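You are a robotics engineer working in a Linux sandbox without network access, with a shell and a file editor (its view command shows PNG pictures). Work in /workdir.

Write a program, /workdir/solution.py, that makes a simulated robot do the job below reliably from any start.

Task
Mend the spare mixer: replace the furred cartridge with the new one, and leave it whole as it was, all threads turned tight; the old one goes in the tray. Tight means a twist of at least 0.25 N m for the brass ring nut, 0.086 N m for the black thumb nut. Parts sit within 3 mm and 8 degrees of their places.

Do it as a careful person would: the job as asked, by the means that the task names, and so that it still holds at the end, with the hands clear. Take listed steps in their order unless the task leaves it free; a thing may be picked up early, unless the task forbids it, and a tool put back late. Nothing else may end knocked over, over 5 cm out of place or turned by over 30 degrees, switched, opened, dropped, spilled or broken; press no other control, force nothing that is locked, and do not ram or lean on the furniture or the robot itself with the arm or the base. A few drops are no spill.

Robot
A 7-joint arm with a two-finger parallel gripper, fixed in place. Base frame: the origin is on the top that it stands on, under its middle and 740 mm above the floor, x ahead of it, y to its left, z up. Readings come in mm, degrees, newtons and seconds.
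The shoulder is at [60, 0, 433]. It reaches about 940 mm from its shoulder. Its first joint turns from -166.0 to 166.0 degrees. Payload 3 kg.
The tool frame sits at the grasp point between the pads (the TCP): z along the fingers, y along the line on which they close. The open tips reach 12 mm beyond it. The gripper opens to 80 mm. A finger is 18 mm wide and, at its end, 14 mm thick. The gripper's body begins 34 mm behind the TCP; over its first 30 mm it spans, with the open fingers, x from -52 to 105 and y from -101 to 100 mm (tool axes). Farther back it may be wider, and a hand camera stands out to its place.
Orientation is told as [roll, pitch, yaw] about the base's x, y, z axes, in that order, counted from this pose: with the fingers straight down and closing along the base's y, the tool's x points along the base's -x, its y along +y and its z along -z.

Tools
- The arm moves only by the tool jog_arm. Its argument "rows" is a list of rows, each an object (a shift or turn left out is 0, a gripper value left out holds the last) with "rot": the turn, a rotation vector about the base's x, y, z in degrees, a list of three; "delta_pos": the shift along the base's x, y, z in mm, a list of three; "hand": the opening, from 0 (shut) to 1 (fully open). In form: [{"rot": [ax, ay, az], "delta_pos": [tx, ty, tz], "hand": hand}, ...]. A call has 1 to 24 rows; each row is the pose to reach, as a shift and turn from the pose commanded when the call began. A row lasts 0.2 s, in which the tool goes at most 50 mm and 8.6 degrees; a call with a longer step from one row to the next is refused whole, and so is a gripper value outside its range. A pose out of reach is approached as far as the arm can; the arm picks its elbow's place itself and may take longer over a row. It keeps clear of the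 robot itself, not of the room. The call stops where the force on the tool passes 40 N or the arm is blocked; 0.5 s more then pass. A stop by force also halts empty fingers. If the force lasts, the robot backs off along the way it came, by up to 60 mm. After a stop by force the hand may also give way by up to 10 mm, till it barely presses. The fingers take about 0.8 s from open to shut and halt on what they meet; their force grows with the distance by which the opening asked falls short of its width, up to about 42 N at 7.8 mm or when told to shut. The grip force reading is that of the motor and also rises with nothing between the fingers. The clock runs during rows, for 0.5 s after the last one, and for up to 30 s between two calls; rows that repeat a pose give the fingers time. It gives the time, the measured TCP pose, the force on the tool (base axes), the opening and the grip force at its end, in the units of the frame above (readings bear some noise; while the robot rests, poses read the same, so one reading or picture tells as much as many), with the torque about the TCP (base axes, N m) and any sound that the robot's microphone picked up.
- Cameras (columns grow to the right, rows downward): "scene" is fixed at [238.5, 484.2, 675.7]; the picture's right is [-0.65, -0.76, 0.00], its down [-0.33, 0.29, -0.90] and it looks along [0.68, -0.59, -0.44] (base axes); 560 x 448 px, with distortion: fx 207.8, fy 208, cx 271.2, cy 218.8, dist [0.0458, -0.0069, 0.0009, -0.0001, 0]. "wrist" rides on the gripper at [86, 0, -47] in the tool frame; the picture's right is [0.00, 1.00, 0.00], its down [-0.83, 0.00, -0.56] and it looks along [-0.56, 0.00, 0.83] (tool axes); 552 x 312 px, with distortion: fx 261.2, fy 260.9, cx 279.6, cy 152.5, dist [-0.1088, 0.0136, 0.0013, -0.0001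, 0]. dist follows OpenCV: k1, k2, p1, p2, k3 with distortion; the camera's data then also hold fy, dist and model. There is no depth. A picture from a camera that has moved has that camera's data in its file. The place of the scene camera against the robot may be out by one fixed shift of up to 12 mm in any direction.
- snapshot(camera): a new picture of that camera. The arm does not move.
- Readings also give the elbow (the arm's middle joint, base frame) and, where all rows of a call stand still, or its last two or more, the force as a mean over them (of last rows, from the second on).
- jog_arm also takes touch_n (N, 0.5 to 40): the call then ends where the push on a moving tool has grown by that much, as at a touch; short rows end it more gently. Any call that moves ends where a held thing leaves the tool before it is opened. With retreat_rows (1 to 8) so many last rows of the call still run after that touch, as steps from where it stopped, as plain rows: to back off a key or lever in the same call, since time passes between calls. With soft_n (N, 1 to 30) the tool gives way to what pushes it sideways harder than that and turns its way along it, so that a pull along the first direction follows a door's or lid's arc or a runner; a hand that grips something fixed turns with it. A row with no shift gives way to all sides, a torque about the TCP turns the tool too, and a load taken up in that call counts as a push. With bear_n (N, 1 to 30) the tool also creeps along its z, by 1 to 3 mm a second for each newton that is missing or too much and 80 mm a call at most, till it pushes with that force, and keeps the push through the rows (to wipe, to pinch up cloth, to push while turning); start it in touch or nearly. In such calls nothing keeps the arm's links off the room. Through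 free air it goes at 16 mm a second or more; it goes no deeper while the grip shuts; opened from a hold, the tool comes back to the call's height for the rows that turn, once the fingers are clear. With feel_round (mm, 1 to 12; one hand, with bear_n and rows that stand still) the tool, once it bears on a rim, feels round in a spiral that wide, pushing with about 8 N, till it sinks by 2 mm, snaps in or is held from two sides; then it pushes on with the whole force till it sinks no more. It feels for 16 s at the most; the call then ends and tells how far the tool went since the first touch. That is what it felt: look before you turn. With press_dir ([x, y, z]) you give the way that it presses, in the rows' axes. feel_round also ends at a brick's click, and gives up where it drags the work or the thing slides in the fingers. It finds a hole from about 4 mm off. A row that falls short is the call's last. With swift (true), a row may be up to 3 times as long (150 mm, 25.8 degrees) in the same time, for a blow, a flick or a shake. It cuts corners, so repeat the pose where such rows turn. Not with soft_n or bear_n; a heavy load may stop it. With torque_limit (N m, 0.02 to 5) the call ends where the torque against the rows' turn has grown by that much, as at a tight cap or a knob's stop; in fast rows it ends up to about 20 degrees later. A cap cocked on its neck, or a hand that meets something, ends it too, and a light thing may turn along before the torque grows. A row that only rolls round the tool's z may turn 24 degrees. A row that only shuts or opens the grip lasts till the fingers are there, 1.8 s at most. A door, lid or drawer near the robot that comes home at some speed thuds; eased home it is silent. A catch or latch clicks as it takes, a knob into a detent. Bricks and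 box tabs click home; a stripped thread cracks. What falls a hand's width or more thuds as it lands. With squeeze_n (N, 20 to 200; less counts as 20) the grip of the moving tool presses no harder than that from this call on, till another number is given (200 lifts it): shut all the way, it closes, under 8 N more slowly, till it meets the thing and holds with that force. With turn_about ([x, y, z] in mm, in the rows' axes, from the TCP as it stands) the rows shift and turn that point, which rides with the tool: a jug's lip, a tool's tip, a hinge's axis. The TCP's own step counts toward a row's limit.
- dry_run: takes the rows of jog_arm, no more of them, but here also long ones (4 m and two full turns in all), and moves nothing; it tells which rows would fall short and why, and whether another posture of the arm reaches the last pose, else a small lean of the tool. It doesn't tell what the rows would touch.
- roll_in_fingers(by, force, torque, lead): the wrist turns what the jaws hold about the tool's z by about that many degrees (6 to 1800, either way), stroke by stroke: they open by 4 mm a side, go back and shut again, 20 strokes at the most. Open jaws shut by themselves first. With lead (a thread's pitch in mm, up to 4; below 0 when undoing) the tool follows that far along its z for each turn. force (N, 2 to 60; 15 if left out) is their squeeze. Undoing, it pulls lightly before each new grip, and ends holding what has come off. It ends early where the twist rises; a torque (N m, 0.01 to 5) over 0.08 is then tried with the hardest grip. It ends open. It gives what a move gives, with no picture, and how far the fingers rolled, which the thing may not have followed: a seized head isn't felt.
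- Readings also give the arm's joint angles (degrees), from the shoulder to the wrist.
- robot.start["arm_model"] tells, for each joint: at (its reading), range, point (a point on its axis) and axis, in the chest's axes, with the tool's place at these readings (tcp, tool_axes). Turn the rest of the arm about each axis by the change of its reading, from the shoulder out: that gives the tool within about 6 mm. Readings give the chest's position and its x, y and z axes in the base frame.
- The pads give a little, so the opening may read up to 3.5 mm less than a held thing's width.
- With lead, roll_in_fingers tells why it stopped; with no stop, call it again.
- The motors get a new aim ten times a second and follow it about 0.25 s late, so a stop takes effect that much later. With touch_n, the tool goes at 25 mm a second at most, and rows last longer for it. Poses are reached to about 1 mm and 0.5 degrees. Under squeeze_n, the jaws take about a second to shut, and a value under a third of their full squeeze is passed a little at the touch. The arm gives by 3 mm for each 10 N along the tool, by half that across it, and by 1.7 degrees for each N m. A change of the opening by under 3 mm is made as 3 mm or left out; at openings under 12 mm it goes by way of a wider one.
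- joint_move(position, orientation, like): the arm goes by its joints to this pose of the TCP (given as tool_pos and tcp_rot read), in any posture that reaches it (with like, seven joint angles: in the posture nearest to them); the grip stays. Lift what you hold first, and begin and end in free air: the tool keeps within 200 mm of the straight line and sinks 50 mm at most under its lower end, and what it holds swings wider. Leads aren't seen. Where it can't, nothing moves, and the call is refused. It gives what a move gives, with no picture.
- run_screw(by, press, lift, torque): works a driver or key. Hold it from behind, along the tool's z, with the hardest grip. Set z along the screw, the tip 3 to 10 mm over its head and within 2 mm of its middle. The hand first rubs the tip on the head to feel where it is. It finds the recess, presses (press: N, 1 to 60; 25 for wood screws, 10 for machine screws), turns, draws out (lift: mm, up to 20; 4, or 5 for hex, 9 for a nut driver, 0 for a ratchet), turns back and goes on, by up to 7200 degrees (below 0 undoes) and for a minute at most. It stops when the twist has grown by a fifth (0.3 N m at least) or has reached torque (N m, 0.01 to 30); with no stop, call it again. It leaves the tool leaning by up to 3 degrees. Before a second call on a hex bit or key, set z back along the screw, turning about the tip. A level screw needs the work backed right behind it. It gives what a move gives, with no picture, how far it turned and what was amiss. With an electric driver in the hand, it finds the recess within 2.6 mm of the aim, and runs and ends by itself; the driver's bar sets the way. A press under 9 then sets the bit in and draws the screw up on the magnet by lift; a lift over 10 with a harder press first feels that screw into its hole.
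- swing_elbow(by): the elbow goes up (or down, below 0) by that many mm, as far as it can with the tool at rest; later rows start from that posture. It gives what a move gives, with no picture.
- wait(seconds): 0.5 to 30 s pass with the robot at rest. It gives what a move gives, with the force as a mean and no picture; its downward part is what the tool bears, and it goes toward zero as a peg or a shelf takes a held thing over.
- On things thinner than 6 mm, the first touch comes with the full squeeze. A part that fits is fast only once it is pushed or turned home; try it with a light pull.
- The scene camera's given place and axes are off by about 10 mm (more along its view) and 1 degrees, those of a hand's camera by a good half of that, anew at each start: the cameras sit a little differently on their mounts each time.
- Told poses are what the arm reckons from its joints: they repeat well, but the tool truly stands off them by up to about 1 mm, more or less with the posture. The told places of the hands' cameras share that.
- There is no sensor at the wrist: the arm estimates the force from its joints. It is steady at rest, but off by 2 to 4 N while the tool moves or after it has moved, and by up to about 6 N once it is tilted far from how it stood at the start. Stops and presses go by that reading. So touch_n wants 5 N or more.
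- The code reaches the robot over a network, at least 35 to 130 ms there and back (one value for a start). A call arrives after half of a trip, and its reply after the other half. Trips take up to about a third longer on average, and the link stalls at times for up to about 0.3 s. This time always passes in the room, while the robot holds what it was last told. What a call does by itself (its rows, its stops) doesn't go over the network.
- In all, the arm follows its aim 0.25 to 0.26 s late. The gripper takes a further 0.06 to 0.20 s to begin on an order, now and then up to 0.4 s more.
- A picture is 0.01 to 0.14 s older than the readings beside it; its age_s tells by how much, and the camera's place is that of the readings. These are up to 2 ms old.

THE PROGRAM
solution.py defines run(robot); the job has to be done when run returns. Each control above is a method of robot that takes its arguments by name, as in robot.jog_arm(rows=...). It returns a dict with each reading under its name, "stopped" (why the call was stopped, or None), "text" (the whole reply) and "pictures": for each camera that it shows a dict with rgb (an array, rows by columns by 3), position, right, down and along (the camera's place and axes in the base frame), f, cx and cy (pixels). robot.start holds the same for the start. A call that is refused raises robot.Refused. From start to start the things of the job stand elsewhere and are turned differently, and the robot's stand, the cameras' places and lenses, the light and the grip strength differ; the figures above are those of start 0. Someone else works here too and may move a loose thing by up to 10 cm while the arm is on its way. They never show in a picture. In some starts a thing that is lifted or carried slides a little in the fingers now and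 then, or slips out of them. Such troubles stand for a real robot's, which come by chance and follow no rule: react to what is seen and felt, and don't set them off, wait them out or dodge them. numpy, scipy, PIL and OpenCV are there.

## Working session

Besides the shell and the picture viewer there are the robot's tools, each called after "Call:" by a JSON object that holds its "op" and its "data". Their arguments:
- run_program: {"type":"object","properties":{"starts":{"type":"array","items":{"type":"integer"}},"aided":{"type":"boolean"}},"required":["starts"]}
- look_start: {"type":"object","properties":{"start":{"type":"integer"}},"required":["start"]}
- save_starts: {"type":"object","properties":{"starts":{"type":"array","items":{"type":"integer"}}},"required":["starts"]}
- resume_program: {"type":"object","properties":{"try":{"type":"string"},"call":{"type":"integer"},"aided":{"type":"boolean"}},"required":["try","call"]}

Start 0 reads:
time_s: 0.0
tool_pos: [522.1, 61.7, 353.7]
tcp_rot: [0.0, 0.0, 0.1]
contact_force: [-0.2, -0.1, 0.1]
ft_torque: [0.01, -0.03, 0.0]
opening: 79.9
grip_force: 0.0
joint angles: [4.6, -7.9, 3.0, 140.1, 0.6, 47.8, 7.1]
elbow: [96.9, 7.1, 757.1]
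chest position: [-0.0, 0.1, 432.9]
chest axes: [[1.0, 0.0002, 0.0], [-0.0002, 1.0, 0.0], [0.0, 0.0, 1.0]]
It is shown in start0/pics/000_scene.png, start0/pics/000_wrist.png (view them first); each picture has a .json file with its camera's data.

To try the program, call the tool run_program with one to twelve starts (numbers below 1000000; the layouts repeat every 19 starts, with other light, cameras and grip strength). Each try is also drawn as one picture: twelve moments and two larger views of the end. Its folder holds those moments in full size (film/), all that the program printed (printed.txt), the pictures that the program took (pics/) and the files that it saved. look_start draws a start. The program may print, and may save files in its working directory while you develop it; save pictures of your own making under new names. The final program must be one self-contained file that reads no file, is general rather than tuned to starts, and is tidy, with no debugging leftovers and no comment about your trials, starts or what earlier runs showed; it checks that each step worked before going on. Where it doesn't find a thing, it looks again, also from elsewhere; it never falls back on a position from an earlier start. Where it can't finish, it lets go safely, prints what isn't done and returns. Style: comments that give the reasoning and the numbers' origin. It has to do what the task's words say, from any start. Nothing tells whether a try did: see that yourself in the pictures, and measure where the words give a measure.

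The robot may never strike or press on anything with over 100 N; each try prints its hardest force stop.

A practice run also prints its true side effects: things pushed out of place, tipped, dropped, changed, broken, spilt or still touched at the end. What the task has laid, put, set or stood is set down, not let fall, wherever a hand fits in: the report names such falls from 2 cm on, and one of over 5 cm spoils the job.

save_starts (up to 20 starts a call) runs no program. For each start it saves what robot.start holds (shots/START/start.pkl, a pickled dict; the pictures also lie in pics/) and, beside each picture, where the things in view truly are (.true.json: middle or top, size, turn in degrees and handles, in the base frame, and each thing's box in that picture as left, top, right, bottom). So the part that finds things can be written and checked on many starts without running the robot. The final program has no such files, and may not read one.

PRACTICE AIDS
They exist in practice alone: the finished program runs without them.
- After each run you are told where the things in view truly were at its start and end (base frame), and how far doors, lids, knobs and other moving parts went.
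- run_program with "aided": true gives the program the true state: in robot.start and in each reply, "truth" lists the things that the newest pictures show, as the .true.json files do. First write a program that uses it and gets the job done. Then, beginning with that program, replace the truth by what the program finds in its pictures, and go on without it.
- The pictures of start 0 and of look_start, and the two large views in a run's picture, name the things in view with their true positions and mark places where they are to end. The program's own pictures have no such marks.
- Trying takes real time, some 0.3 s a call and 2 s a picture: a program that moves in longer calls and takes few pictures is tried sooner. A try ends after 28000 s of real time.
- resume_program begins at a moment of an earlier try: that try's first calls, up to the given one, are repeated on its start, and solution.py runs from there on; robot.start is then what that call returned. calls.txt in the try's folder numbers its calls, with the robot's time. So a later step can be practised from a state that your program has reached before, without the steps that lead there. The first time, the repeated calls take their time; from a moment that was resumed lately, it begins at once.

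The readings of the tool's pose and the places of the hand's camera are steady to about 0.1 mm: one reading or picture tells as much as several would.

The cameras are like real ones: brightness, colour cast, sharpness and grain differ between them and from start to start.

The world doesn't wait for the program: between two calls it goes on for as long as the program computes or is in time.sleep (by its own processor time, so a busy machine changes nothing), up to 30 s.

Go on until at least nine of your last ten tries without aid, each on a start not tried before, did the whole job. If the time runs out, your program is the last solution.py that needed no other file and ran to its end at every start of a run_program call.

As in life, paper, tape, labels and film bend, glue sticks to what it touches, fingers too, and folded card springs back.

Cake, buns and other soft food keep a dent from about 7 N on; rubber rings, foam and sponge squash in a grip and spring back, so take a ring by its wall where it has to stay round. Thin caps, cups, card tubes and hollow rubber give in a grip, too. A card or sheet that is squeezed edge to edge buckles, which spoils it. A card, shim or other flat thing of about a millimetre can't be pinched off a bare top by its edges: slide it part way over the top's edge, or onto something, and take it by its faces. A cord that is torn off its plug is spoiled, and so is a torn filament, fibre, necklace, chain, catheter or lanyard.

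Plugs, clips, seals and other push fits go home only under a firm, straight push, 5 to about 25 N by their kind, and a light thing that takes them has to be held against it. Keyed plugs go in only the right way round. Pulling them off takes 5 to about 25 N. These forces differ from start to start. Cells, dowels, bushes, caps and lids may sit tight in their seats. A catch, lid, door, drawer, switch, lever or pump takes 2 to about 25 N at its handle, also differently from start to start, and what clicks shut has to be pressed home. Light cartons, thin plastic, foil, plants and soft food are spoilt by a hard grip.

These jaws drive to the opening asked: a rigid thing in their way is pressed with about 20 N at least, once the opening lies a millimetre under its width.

```bash
cd /workdir && ls -laR . | head -50 && cat start0/pics/*.json
```

```text
.:
total 16
drwxr-xr-x  4 agent agent 4096 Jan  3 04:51 .
drwxr-xr-x 22 root  root  4096 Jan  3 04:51 ..
drwxr-xr-x  2 agent agent 4096 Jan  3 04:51 pics
drwxr-xr-x  3 agent agent 4096 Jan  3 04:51 start0

./pics:
total 8
drwxr-xr-x 2 agent agent 4096 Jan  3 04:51 .
drwxr-xr-x 4 agent agent 4096 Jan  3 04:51 ..

./start0:
total 12
drwxr-xr-x 3 agent agent 4096 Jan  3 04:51 .
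drwxr-xr-x 4 agent agent 4096 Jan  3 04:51 ..
drwxr-xr-x 2 agent agent 4096 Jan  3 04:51 pics

./start0/pics:
total 636
drwxr-xr-x 2 agent agent   4096 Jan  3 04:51 .
drwxr-xr-x 3 agent agent   4096 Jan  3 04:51 ..
-rw-r--r-- 1 agent agent    274 Jan  1  1970 000_scene.json
-rw-r--r-- 1 agent agent 376503 Jan  1  1970 000_scene.png
-rw-r--r-- 1 agent agent    268 Jan  1  1970 000_wrist.json
-rw-r--r-- 1 agent agent 254819 Jan  1  1970 000_wrist.png
{"position": [238.5, 484.2, 675.7], "right": [-0.6513, -0.7588, 0.0], "down": [-0.3326, 0.2855, -0.8988], "along": [0.682, -0.5854, -0.4383], "f": 207.8, "cx": 271.2, "cy": 218.8, "fy": 208.0, "dist": [0.0458, -0.0069, 0.0009, -0.0001, 0], "model": "radial", "age_s": 0.081}{"position": [436.2, 62.1, 400.1], "right": [-0.0019, 1.0, 0.0006], "down": [0.826, 0.0013, 0.5637], "along": [0.5637, 0.0015, -0.826], "f": 261.2, "cx": 279.6, "cy": 152.5, "fy": 260.9, "dist": [-0.1088, 0.0136, 0.0013, -0.0001, 0], "model": "radial", "age_s": 0.037}
```

View /workdir/start0/pics/000_scene.png

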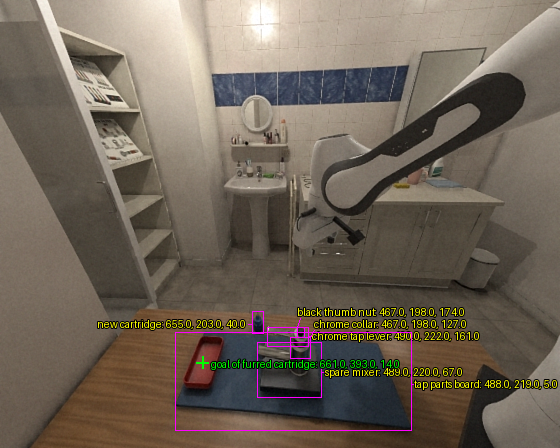

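View /workdir/start0/pics/000_wrist.png

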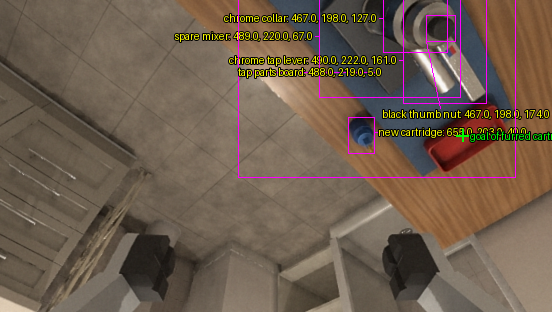

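Call:
{"op": "save_starts", "data": {"starts": [0,1,2,3,4,5,6,7,8,9,10,11,12,13,14,15,16,17,18]}}

```text
shots/0: start.pkl, pics/000_scene.true.json, pics/000_wrist.true.json
shots/1: start.pkl, pics/000_scene.true.json, pics/000_wrist.true.json
shots/2: start.pkl, pics/000_scene.true.json, pics/000_wrist.true.json
shots/3: start.pkl, pics/000_scene.true.json, pics/000_wrist.true.json
shots/4: start.pkl, pics/000_scene.true.json, pics/000_wrist.true.json
shots/5: start.pkl, pics/000_scene.true.json, pics/000_wrist.true.json
shots/6: start.pkl, pics/000_scene.true.json, pics/000_wrist.true.json
shots/7: start.pkl, pics/000_scene.true.json, pics/000_wrist.true.json
shots/8: start.pkl, pics/000_scene.true.json, pics/000_wrist.true.json
shots/9: start.pkl, pics/000_scene.true.json, pics/000_wrist.true.json
shots/10: start.pkl, pics/000_scene.true.json, pics/000_wrist.true.json
shots/11: start.pkl, pics/000_scene.true.json, pics/000_wrist.true.json
shots/12: start.pkl, pics/000_scene.true.json, pics/000_wrist.true.json
shots/13: start.pkl, pics/000_scene.true.json, pics/000_wrist.true.json
shots/14: start.pkl, pics/000_scene.true.json, pics/000_wrist.true.json
shots/15: start.pkl, pics/000_scene.true.json, pics/000_wrist.true.json
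shots/16: start.pkl, pics/000_scene.true.json, pics/000_wrist.true.json
shots/17: start.pkl, pics/000_scene.true.json, pics/000_wrist.true.json
shots/18: start.pkl, pics/000_scene.true.json, pics/000_wrist.true.json
```

```bash
cd /workdir && ls -R . | head -40; cat shots/0/*.true.json shots/0/pics/*.true.json; nproc; free -g; python3 -c "import cv2,scipy,numpy;print(cv2.__version__,scipy.__version__,numpy.__version__)"; pip list 2>/dev/null
```

```text
.:
pics
shots
start0

./pics:

./shots:
0
1
10
11
12
13
14
15
16
17
18
2
3
4
5
6
7
8
9

./shots/0:
pics
start.pkl

./shots/0/pics:
000_scene.json
000_scene.png
000_scene.true.json
000_wrist.json
000_wrist.png
000_wrist.true.json

{"time_s": 0.0, "things": [{"name": "new cartridge", "centre": [655.0, 203.0, 40.0], "size": [38.0, 35.0, 80.0], "yaw": 30.0, "tilt": 0, "foot_top_z": [0.0, 80.0], "box": [252, 311, 263, 333]}, {"name": "chrome tap lever", "centre": [490.0, 222.0, 161.0], "size": [107.0, 40.0, 30.0], "yaw": 45.0, "tilt": 0, "foot_top_z": [146.0, 176.0], "box": [267, 327, 308, 346]}, {"name": "chrome collar", "centre": [467.0, 198.0, 127.0], "size": [53.0, 53.0, 28.0], "yaw": 45.0, "tilt": 0, "foot_top_z": [113.0, 142.0], "box": [290, 337, 310, 358]}, {"name": "black thumb nut", "centre": [467.0, 198.0, 174.0], "size": [18.0, 18.0, 14.0], "yaw": 45.0, "tilt": 0, "foot_top_z": [167.0, 181.0], "box": [297, 327, 304, 337]}, {"name": "tray", "top": [661.0, 393.0, 14.0], "size": [72.0, 124.0], "yaw": 45.0}, {"name": "spare mixer", "centre": [489.0, 220.0, 67.0], "size": [173.0, 120.0, 115.0], "yaw": 45.0, "tilt": 0, "foot_top_z": [10.0, 125.0], "box": [257, 342, 321, 397]}, {"name": "tap parts board", "centre": [488.0, 219.0, 5.0], "size": [580.0, 200.0, 10.0], "yaw": 45.0, "tilt": 0, "foot_top_z": [0.0, 10.0], "box":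 [175, 332, 411, 430]}]}{"time_s": 0.0, "things": [{"name": "new cartridge", "centre": [655.0, 203.0, 40.0], "size": [38.0, 35.0, 80.0], "yaw": 30.0, "tilt": 0, "foot_top_z": [0.0, 80.0], "box": [348, 117, 374, 153]}, {"name": "chrome tap lever", "centre": [490.0, 222.0, 161.0], "size": [107.0, 40.0, 30.0], "yaw": 45.0, "tilt": 0, "foot_top_z": [146.0, 176.0], "box": [403, -1, 486, 103]}, {"name": "chrome collar", "centre": [467.0, 198.0, 127.0], "size": [53.0, 53.0, 28.0], "yaw": 45.0, "tilt": 0, "foot_top_z": [113.0, 142.0], "box": [383, -12, 447, 52]}, {"name": "black thumb nut", "centre": [467.0, 198.0, 174.0], "size": [18.0, 18.0, 14.0], "yaw": 45.0, "tilt": 0, "foot_top_z": [167.0, 181.0], "box": [426, 15, 455, 41]}, {"name": "tray", "top": [661.0, 393.0, 14.0], "size": [72.0, 124.0], "yaw": 45.0}, {"name": "spare mixer", "centre": [489.0, 220.0, 67.0], "size": [173.0, 120.0, 115.0], "yaw": 45.0, "tilt": 0, "foot_top_z": [10.0, 125.0], "box": [319, -29, 460, 97]}, {"name": "tap parts board", "centre": [488.0, 219.0, 5.0], "size": [580.0, 200.0, 10.0], "yaw": 45.0, "tilt": 0, "foot_top_z": [0.0, 10.0], "box": [238, -29, 515, 177]}]}2
               total        used        free      shared  buff/cache   available
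Mem:               3           0           3           0           0           3
Swap:              0           0           0
4.12.0 1.16.1 2.3.5cat: 'shots/0/*.true.json': No such file or directory
```

```bash
cd /workdir && cat > show.py <<'E'
import pickle,json,numpy as np
for s in range(19):
    d=pickle.load(open(f'shots/{s}/start.pkl','rb'))
    if s==0:
        for k,v in d.items():
            if k!='pictures': print(k,v)
        for c,p in d['pictures'].items():
            print(c,{k:(v if k!='rgb' else v.shape) for k,v in p.items()})
    print('==',s,d['tool_pos'],d['tcp_rot'],'scene',d['pictures']['scene']['position'],d['pictures']['scene']['f'],d['pictures']['scene']['rgb'].shape,'wrist',d['pictures']['wrist']['f'],d['pictures']['wrist']['rgb'].shape)
    T={}
    for c in ('scene','wrist'):
        for t in json.load(open(f'shots/{s}/pics/000_{c}.true.json'))['things']: T[t['name']]=t
    for n,t in T.items(): print('   ',n,t.get('centre',t.get('top')),t['size'],t['yaw'],t.get('foot_top_z'))
E
python3 show.py
```

```text
stopped None
text time_s: 0.0
tool_pos: [522.1, 61.7, 353.7]
tcp_rot: [0.0, 0.0, 0.1]
contact_force: [-0.2, -0.1, 0.1]
ft_torque: [0.01, -0.03, 0.0]
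opening: 79.9
grip_force: 0.0
joint angles: [4.6, -7.9, 3.0, 140.1, 0.6, 47.8, 7.1]
elbow: [96.9, 7.1, 757.1]
chest position: [-0.0, 0.1, 432.9]
chest axes: [[1.0, 0.0002, 0.0], [-0.0002, 1.0, 0.0], [0.0, 0.0, 1.0]]
time_s 0.0
tool_pos [522.1, 61.7, 353.7]
tcp_rot [0.0, 0.0, 0.1]
contact_force [-0.2, -0.1, 0.1]
ft_torque [0.01, -0.03, 0.0]
opening 79.9
grip_force 0.0
joint angles [4.6, -7.9, 3.0, 140.1, 0.6, 47.8, 7.1]
elbow [96.9, 7.1, 757.1]
chest position [-0.0, 0.1, 432.9]
chest axes [[1.0, 0.0002, 0.0], [-0.0002, 1.0, 0.0], [0.0, 0.0, 1.0]]
arm_model {'at': [4.62, -7.94, 2.96, 140.11, 0.57, 47.79, 7.09], 'range': [[-164.0, 164.0], [-99.0, 99.0], [-164.0, 164.0], [6.0, 174.0], [-164.0, 164.0], [-33.0, 179.0], [-209.0, 119.0]], 'point': [[60.0, 0.0, 0.0], [60.0, 0.0, 0.0], [16.5, -3.5, 313.0], [97.5, 7.3, 324.4], [434.7, 50.6, 127.7], [434.7, 50.6, 127.7], [522.0, 61.6, 20.7]], 'axis': [[0.0, 0.0, 1.0], [-0.0805, 0.9968, 0.0], [-0.1378, -0.0111, 0.9904], [-0.1314, 0.9913, -0.0071], [0.7353, 0.0926, -0.6714], [-0.1248, 0.9922, 0.0002], [0.0006, 0.0003, -1.0]], 'slides': [False, False, False, False, False, False, False], 'tcp': [522.1, 61.6, -79.3], 'tool_axes': [[-1.0, -0.0014, -0.0006], [-0.0014, 1.0, 0.0003], [0.0006, 0.0003, -1.0]]}
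scene {'position': array([238.5, 484.2, 675.7]), 'right': array([-0.6513, -0.7588,  0.    ]), 'down': array([-0.3326,  0.2855, -0.8988]), 'along': array([ 0.682 , -0.5854, -0.4383]), 'f': 207.8, 'cx': 271.2, 'cy': 218.8, 'fy': 208.0, 'dist': array([ 0.0458, -0.0069,  0.0009, -0.0001,  0.    ]), 'model': 'radial', 'age_s': 0.081, 'rgb': (448, 560, 3)}
wrist {'position': array([436.2,  62.1, 400.1]), 'right': array([-1.9e-03,  1.0e+00,  6.0e-04]), 'down': array([0.826 , 0.0013, 0.5637]), 'along': array([ 0.5637,  0.0015, -0.826 ]), 'f': 261.2, 'cx': 279.6, 'cy': 152.5, 'fy': 260.9, 'dist': array([-1.088e-01,  1.360e-02,  1.300e-03, -1.000e-04,  0.000e+00]), 'model': 'radial', 'age_s': 0.037, 'rgb': (312, 552, 3)}
== 0 [522.1, 61.7, 353.7] [0.0, 0.0, 0.1] scene [238.5 484.2 675.7] 207.8 (448, 560, 3) wrist 261.2 (312, 552, 3)
    new cartridge [655.0, 203.0, 40.0] [38.0, 35.0, 80.0] 30.0 [0.0, 80.0]
    chrome tap lever [490.0, 222.0, 161.0] [107.0, 40.0, 30.0] 45.0 [146.0, 176.0]
    chrome collar [467.0, 198.0, 127.0] [53.0, 53.0, 28.0] 45.0 [113.0, 142.0]
    black thumb nut [467.0, 198.0, 174.0] [18.0, 18.0, 14.0] 45.0 [167.0, 181.0]
    tray [661.0, 393.0, 14.0] [72.0, 124.0] 45.0 None
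    spare mixer [489.0, 220.0, 67.0] [173.0, 120.0, 115.0] 45.0 [10.0, 125.0]
    tap parts board [488.0, 219.0, 5.0] [580.0, 200.0, 10.0] 45.0 [0.0, 10.0]
== 1 [304.2, 432.1, 437.1] [0.1, 0.0, 0.0] scene [ 406.1 -629.4  831. ] 246.9 (448, 560, 3) wrist 261.2 (312, 552, 3)
    new cartridge [441.0, 551.0, 17.0] [38.0, 35.0, 80.0] 97.0 [-2.0, 37.0]
    chrome tap lever [290.0, 453.0, 161.0] [107.0, 40.0, 30.0] 90.0 [146.0, 176.0]
    chrome collar [290.0, 420.0, 127.0] [53.0, 53.0, 28.0] 90.0 [113.0, 142.0]
    black thumb nut [290.0, 420.0, 174.0] [18.0, 18.0, 14.0] 90.0 [167.0, 181.0]
    tray [290.0, 695.0, 14.0] [72.0, 124.0] 90.0 None
    spare mixer [290.0, 451.0, 67.0] [173.0, 120.0, 115.0] 90.0 [10.0, 125.0]
    tap parts board [290.0, 450.0, 5.0] [580.0, 200.0, 10.0] 90.0 [0.0, 10.0]
== 2 [-13.1, 432.1, 421.6] [0.0, 0.0, 0.0] scene [ 384.  -633.9  832.8] 207.1 (448, 560, 3) wrist 261.2 (312, 552, 3)
    new cartridge [361.0, 598.0, 40.0] [38.0, 35.0, 80.0] 49.0 [0.0, 80.0]
    chrome tap lever [240.0, 503.0, 161.0] [107.0, 40.0, 30.0] 90.0 [146.0, 176.0]
    chrome collar [240.0, 470.0, 127.0] [53.0, 53.0, 28.0] 90.0 [113.0, 142.0]
    black thumb nut [240.0, 470.0, 174.0] [18.0, 18.0, 14.0] 90.0 [167.0, 181.0]
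    tray [240.0, 745.0, 14.0] [72.0, 124.0] 90.0 None
    tap leaflet [-146.0, 555.0, 133.0] [420.0, 193.0, 265.0] 103.0 [0.0, 265.0]
== 3 [186.1, 429.8, 355.3] [0.0, 0.0, 0.0] scene [ 214.8 -477.4  673.6] 266.3 (448, 560, 3) wrist 261.2 (312, 552, 3)
    new cartridge [426.0, 528.0, 40.0] [38.0, 35.0, 80.0] 115.0 [0.0, 80.0]
    chrome tap lever [290.0, 403.0, 161.0] [107.0, 40.0, 30.0] 90.0 [146.0, 176.0]
    chrome collar [290.0, 370.0, 127.0] [53.0, 53.0, 28.0] 90.0 [113.0, 142.0]
    black thumb nut [290.0, 370.0, 174.0] [18.0, 18.0, 14.0] 90.0 [167.0, 181.0]
    tray [290.0, 645.0, 24.0] [78.0, 130.0, 28.0] 90.0 [10.0, 38.0]
    spare mixer [290.0, 401.0, 67.0] [173.0, 120.0, 115.0] 90.0 [10.0, 125.0]
    tap parts board [290.0, 400.0, 5.0] [580.0, 200.0, 10.0] 90.0 [0.0, 10.0]
    tap leaflet [-61.0, 491.0, 133.0] [420.0, 193.0, 265.0] 80.0 [0.0, 265.0]
== 4 [146.1, 436.4, 410.6] [0.0, 0.0, -0.1] scene [ 392.7 -478.4  833. ] 288.5 (448, 560, 3) wrist 261.2 (312, 552, 3)
    new cartridge [397.0, 558.0, 19.0] [38.0, 35.0, 80.0] -89.0 [-3.0, 41.0]
    chrome tap lever [240.0, 403.0, 161.0] [107.0, 40.0, 30.0] 90.0 [146.0, 176.0]
    chrome collar [240.0, 370.0, 127.0] [53.0, 53.0, 28.0] 90.0 [113.0, 142.0]
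    black thumb nut [240.0, 370.0, 174.0] [18.0, 18.0, 14.0] 90.0 [167.0, 181.0]
    tray [240.0, 645.0, 14.0] [72.0, 124.0] 90.0 None
    spare mixer [240.0, 401.0, 67.0] [173.0, 120.0, 115.0] 90.0 [10.0, 125.0]
    tap parts board [240.0, 400.0, 5.0] [580.0, 200.0, 10.0] 90.0 [0.0, 10.0]
    tap leaflet [-163.0, 448.0, 133.0] [420.0, 193.0, 265.0] 95.0 [0.0, 265.0]
== 5 [407.0, 264.2, 438.1] [0.0, 0.0, 0.0] scene [ 402.7 -475.9  835.4] 272.5 (448, 560, 3) wrist 261.2 (312, 552, 3)
    new cartridge [244.0, 440.0, 50.0] [38.0, 35.0, 80.0] 68.0 [10.0, 90.0]
    chrome tap lever [340.0, 453.0, 161.0] [107.0, 40.0, 30.0] 90.0 [146.0, 176.0]
    chrome collar [340.0, 420.0, 127.0] [53.0, 53.0, 28.0] 90.0 [113.0, 142.0]
    black thumb nut [340.0, 420.0, 174.0] [18.0, 18.0, 14.0] 90.0 [167.0, 181.0]
    tray [340.0, 695.0, 14.0] [72.0, 124.0] 90.0 None
    spare mixer [340.0, 451.0, 67.0] [173.0, 120.0, 115.0] 90.0 [10.0, 125.0]
== 6 [379.7, 355.0, 389.1] [0.0, 0.0, -0.1] scene [401.8 644.5 821.2] 271.0 (448, 560, 3) wrist 261.2 (312, 552, 3)
    new cartridge [345.0, 637.0, 50.0] [38.0, 35.0, 80.0] 27.0 [10.0, 90.0]
    chrome tap lever [340.0, 503.0, 161.0] [107.0, 40.0, 30.0] 90.0 [146.0, 176.0]
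    chrome collar [340.0, 470.0, 127.0] [53.0, 53.0, 28.0] 90.0 [113.0, 142.0]
    black thumb nut [340.0, 470.0, 174.0] [18.0, 18.0, 14.0] 90.0 [167.0, 181.0]
    tray [340.0, 745.0, 14.0] [72.0, 124.0] 90.0 None
    spare mixer [340.0, 501.0, 67.0] [173.0, 120.0, 115.0] 90.0 [10.0, 125.0]
    tap parts board [340.0, 500.0, 5.0] [580.0, 200.0, 10.0] 90.0 [0.0, 10.0]
    tap leaflet [65.0, 443.0, 133.0] [420.0, 193.0, 265.0] 94.0 [0.0, 265.0]
== 7 [57.2, 511.0, 352.8] [0.1, 0.0, 0.1] scene [216.2 642.7 661.8] 219.7 (448, 560, 3) wrist 261.2 (312, 552, 3)
    new cartridge [252.0, 637.0, 50.0] [38.0, 35.0, 80.0] 29.0 [10.0, 90.0]
    chrome tap lever [190.0, 503.0, 161.0] [107.0, 40.0, 30.0] 90.0 [146.0, 176.0]
    chrome collar [190.0, 470.0, 127.0] [53.0, 53.0, 28.0] 90.0 [113.0, 142.0]
    black thumb nut [190.0, 470.0, 174.0] [18.0, 18.0, 14.0] 90.0 [167.0, 181.0]
    tray [190.0, 745.0, 24.0] [78.0, 130.0, 28.0] 90.0 [10.0, 38.0]
    spare mixer [190.0, 501.0, 67.0] [173.0, 120.0, 115.0] 90.0 [10.0, 125.0]
    tap leaflet [-200.0, 552.0, 133.0] [420.0, 193.0, 265.0] 93.0 [0.0, 265.0]
    tap parts board [190.0, 500.0, 5.0] [580.0, 200.0, 10.0] 90.0 [0.0, 10.0]
== 8 [124.8, 379.2, 446.8] [0.0, 0.0, -0.2] scene [ 396.2 -476.3  835. ] 252.8 (448, 560, 3) wrist 261.2 (312, 552, 3)
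    new cartridge [471.0, 541.0, 40.0] [38.0, 35.0, 80.0] 86.0 [0.0, 80.0]
    chrome tap lever [340.0, 453.0, 161.0] [107.0, 40.0, 30.0] 90.0 [146.0, 176.0]
    chrome collar [340.0, 420.0, 127.0] [53.0, 53.0, 28.0] 90.0 [113.0, 142.0]
    black thumb nut [340.0, 420.0, 174.0] [18.0, 18.0, 14.0] 90.0 [167.0, 181.0]
    tray [340.0, 695.0, 14.0] [72.0, 124.0] 90.0 None
    tap leaflet [1.0, 563.0, 133.0] [420.0, 193.0, 265.0] 82.0 [0.0, 265.0]
== 9 [77.3, 515.6, 383.1] [0.0, 0.0, 0.0] scene [385.4 495.2 665.3] 228.7 (448, 560, 3) wrist 261.2 (312, 552, 3)
    new cartridge [137.0, 584.0, 50.0] [38.0, 35.0, 80.0] -155.0 [10.0, 90.0]
    chrome tap lever [140.0, 453.0, 161.0] [107.0, 40.0, 30.0] 90.0 [146.0, 176.0]
    chrome collar [140.0, 420.0, 127.0] [53.0, 53.0, 28.0] 90.0 [113.0, 142.0]
    black thumb nut [140.0, 420.0, 174.0] [18.0, 18.0, 14.0] 90.0 [167.0, 181.0]
    tray [140.0, 695.0, 24.0] [78.0, 130.0, 28.0] 90.0 [10.0, 38.0]
    spare mixer [140.0, 451.0, 67.0] [173.0, 120.0, 115.0] 90.0 [10.0, 125.0]
    tap parts board [140.0, 450.0, 5.0] [580.0, 200.0, 10.0] 90.0 [0.0, 10.0]
    tap leaflet [-243.0, 429.0, 133.0] [420.0, 193.0, 265.0] 75.0 [0.0, 265.0]
== 10 [489.4, 60.6, 368.7] [0.0, 0.0, -0.1] scene [239.4 492.4 670.2] 276.1 (448, 560, 3) wrist 261.2 (312, 552, 3)
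    new cartridge [722.0, 277.0, 40.0] [38.0, 35.0, 80.0] 62.0 [0.0, 80.0]
    chrome tap lever [490.0, 222.0, 161.0] [107.0, 40.0, 30.0] 45.0 [146.0, 176.0]
    chrome collar [467.0, 198.0, 127.0] [53.0, 53.0, 28.0] 45.0 [113.0, 142.0]
    black thumb nut [467.0, 198.0, 174.0] [18.0, 18.0, 14.0] 45.0 [167.0, 181.0]
    tray [661.0, 393.0, 14.0] [72.0, 124.0] 45.0 None
    spare mixer [489.0, 220.0, 67.0] [173.0, 120.0, 115.0] 45.0 [10.0, 125.0]
    tap parts board [488.0, 219.0, 5.0] [580.0, 200.0, 10.0] 45.0 [0.0, 10.0]
    tap leaflet [258.0, 314.0, 133.0] [420.0, 193.0, 265.0] 54.0 [0.0, 265.0]
== 11 [477.2, -7.3, 355.4] [0.0, 0.1, 0.0] scene [ 56.7 628.4 672.6] 221.0 (448, 560, 3) wrist 261.2 (312, 552, 3)
    new cartridge [510.0, 317.0, 50.0] [38.0, 35.0, 80.0] 62.0 [10.0, 90.0]
    chrome tap lever [349.0, 292.0, 161.0] [107.0, 40.0, 30.0] 45.0 [146.0, 176.0]
    chrome collar [325.0, 269.0, 127.0] [53.0, 53.0, 28.0] 45.0 [113.0, 142.0]
    black thumb nut [325.0, 269.0, 174.0] [18.0, 18.0, 14.0] 45.0 [167.0, 181.0]
    tray [520.0, 463.0, 14.0] [72.0, 124.0] 45.0 None
== 12 [508.3, 234.0, 355.7] [0.0, 0.1, 0.0] scene [225.  639.3 823.3] 263.9 (448, 560, 3) wrist 261.2 (312, 552, 3)
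    new cartridge [439.0, 595.0, 16.0] [38.0, 35.0, 80.0] 86.0 [-9.0, 42.0]
    chrome tap lever [290.0, 453.0, 161.0] [107.0, 40.0, 30.0] 90.0 [146.0, 176.0]
    chrome collar [290.0, 420.0, 127.0] [53.0, 53.0, 28.0] 90.0 [113.0, 142.0]
    black thumb nut [290.0, 420.0, 174.0] [18.0, 18.0, 14.0] 90.0 [167.0, 181.0]
    tray [310.0, 694.0, 14.0] [72.0, 124.0] -23.0 None
    spare mixer [290.0, 451.0, 67.0] [173.0, 120.0, 115.0] 90.0 [10.0, 125.0]
== 13 [154.0, 490.6, 370.3] [0.0, 0.0, 0.0] scene [ 398.4 -626.5  674.2] 267.3 (448, 560, 3) wrist 261.2 (312, 552, 3)
    new cartridge [571.0, 394.0, 40.0] [38.0, 35.0, 80.0] -156.0 [0.0, 80.0]
    chrome tap lever [349.0, 363.0, 161.0] [107.0, 40.0, 30.0] 45.0 [146.0, 176.0]
    chrome collar [325.0, 339.0, 127.0] [53.0, 53.0, 28.0] 45.0 [113.0, 142.0]
    black thumb nut [325.0, 339.0, 174.0] [18.0, 18.0, 14.0] 45.0 [167.0, 181.0]
    tray [520.0, 534.0, 14.0] [72.0, 124.0] 45.0 None
    tap leaflet [193.0, 702.0, 133.0] [420.0, 193.0, 265.0] 62.0 [0.0, 265.0]
    spare mixer [347.0, 362.0, 67.0] [173.0, 120.0, 115.0] 45.0 [10.0, 125.0]
    tap parts board [346.0, 361.0, 5.0] [580.0, 200.0, 10.0] 45.0 [0.0, 10.0]
== 14 [276.8, 357.2, 452.9] [0.0, 0.1, -0.1] scene [  54.1 -476.8  674.2] 221.6 (448, 560, 3) wrist 261.2 (312, 552, 3)
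    new cartridge [681.0, 216.0, 50.0] [38.0, 35.0, 80.0] 105.0 [10.0, 90.0]
    chrome tap lever [526.0, 186.0, 161.0] [107.0, 40.0, 30.0] 45.0 [146.0, 176.0]
    chrome collar [502.0, 163.0, 127.0] [53.0, 53.0, 28.0] 45.0 [113.0, 142.0]
    black thumb nut [502.0, 163.0, 174.0] [18.0, 18.0, 14.0] 45.0 [167.0, 181.0]
    tray [696.0, 357.0, 14.0] [72.0, 124.0] 45.0 None
    tap leaflet [238.0, 439.0, 133.0] [420.0, 193.0, 265.0] 59.0 [0.0, 265.0]
== 15 [537.8, 66.5, 412.4] [0.0, 0.0, 0.0] scene [  72.4 -495.2  833. ] 261.4 (448, 560, 3) wrist 261.2 (312, 552, 3)
    new cartridge [678.0, 136.0, 50.0] [38.0, 35.0, 80.0] -9.0 [10.0, 90.0]
    chrome tap lever [526.0, 116.0, 161.0] [107.0, 40.0, 30.0] 45.0 [146.0, 176.0]
    chrome collar [502.0, 92.0, 127.0] [53.0, 53.0, 28.0] 45.0 [113.0, 142.0]
    black thumb nut [502.0, 92.0, 174.0] [18.0, 18.0, 14.0] 45.0 [167.0, 181.0]
    tray [697.0, 286.0, 14.0] [72.0, 124.0] 45.0 None
    spare mixer [524.0, 114.0, 67.0] [173.0, 120.0, 115.0] 45.0 [10.0, 125.0]
    tap parts board [523.0, 113.0, 5.0] [580.0, 200.0, 10.0] 45.0 [0.0, 10.0]
== 16 [194.2, 410.7, 422.0] [0.0, 0.0, 0.0] scene [396.6 490.6 662.4] 209.7 (448, 560, 3) wrist 261.2 (312, 552, 3)
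    new cartridge [233.0, 566.0, 50.0] [38.0, 35.0, 80.0] 84.0 [10.0, 90.0]
    chrome tap lever [240.0, 403.0, 161.0] [107.0, 40.0, 30.0] 90.0 [146.0, 176.0]
    chrome collar [240.0, 370.0, 127.0] [53.0, 53.0, 28.0] 90.0 [113.0, 142.0]
    black thumb nut [240.0, 370.0, 174.0] [18.0, 18.0, 14.0] 90.0 [167.0, 181.0]
    tray [240.0, 645.0, 14.0] [72.0, 124.0] 90.0 None
    spare mixer [240.0, 401.0, 67.0] [173.0, 120.0, 115.0] 90.0 [10.0, 125.0]
    tap parts board [240.0, 400.0, 5.0] [580.0, 200.0, 10.0] 90.0 [0.0, 10.0]
    tap leaflet [-95.0, 455.0, 133.0] [420.0, 193.0, 265.0] 72.0 [0.0, 265.0]
== 17 [40.5, 530.9, 415.7] [0.0, 0.0, -0.1] scene [ 394.  -630.4  829.9] 234.1 (448, 560, 3) wrist 261.2 (312, 552, 3)
    new cartridge [359.0, 694.0, 40.0] [38.0, 35.0, 80.0] 148.0 [0.0, 80.0]
    chrome tap lever [240.0, 503.0, 161.0] [107.0, 40.0, 30.0] 90.0 [146.0, 176.0]
    chrome collar [240.0, 470.0, 127.0] [53.0, 53.0, 28.0] 90.0 [113.0, 142.0]
    black thumb nut [240.0, 470.0, 174.0] [18.0, 18.0, 14.0] 90.0 [167.0, 181.0]
    tray [240.0, 745.0, 14.0] [72.0, 124.0] 90.0 None
    tap leaflet [-44.0, 538.0, 133.0] [420.0, 193.0, 265.0] 98.0 [0.0, 265.0]
    spare mixer [240.0, 501.0, 67.0] [173.0, 120.0, 115.0] 90.0 [10.0, 125.0]
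== 18 [176.8, 404.1, 452.7] [-0.1, 0.0, -0.2] scene [ 228.5 -475.8  838.9] 214.6 (448, 560, 3) wrist 261.2 (312, 552, 3)
    new cartridge [413.0, 645.0, 40.0] [38.0, 35.0, 80.0] 180.0 [0.0, 80.0]
    chrome tap lever [290.0, 503.0, 161.0] [107.0, 40.0, 30.0] 90.0 [146.0, 176.0]
    chrome collar [290.0, 470.0, 127.0] [53.0, 53.0, 28.0] 90.0 [113.0, 142.0]
    black thumb nut [290.0, 470.0, 174.0] [18.0, 18.0, 14.0] 90.0 [167.0, 181.0]
    tray [290.0, 745.0, 14.0] [72.0, 124.0] 90.0 None
    spare mixer [290.0, 501.0, 67.0] [173.0, 120.0, 115.0] 90.0 [10.0, 125.0]
```

```bash
cd /workdir && mkdir -p v && cat > mont.py <<'E'
import pickle,numpy as np,cv2
for g,ss in enumerate([range(0,6),range(6,12),range(12,19)]):
  for c in ('scene','wrist'):
    ims=[]
    for s in ss:
        d=pickle.load(open(f'shots/{s}/start.pkl','rb'))
        im=d['pictures'][c]['rgb'][:,:,::-1].copy()
        cv2.putText(im,str(s),(5,25),0,0.9,(0,255,255),2)
        ims.append(im)
    while len(ims)%3: ims.append(ims[0]*0)
    cv2.imwrite(f'v/m{g}_{c}.png',np.vstack([np.hstack(ims[i:i+3]) for i in range(0,len(ims),3)]))
E
python3 mont.py
```

```text
(no output)
```

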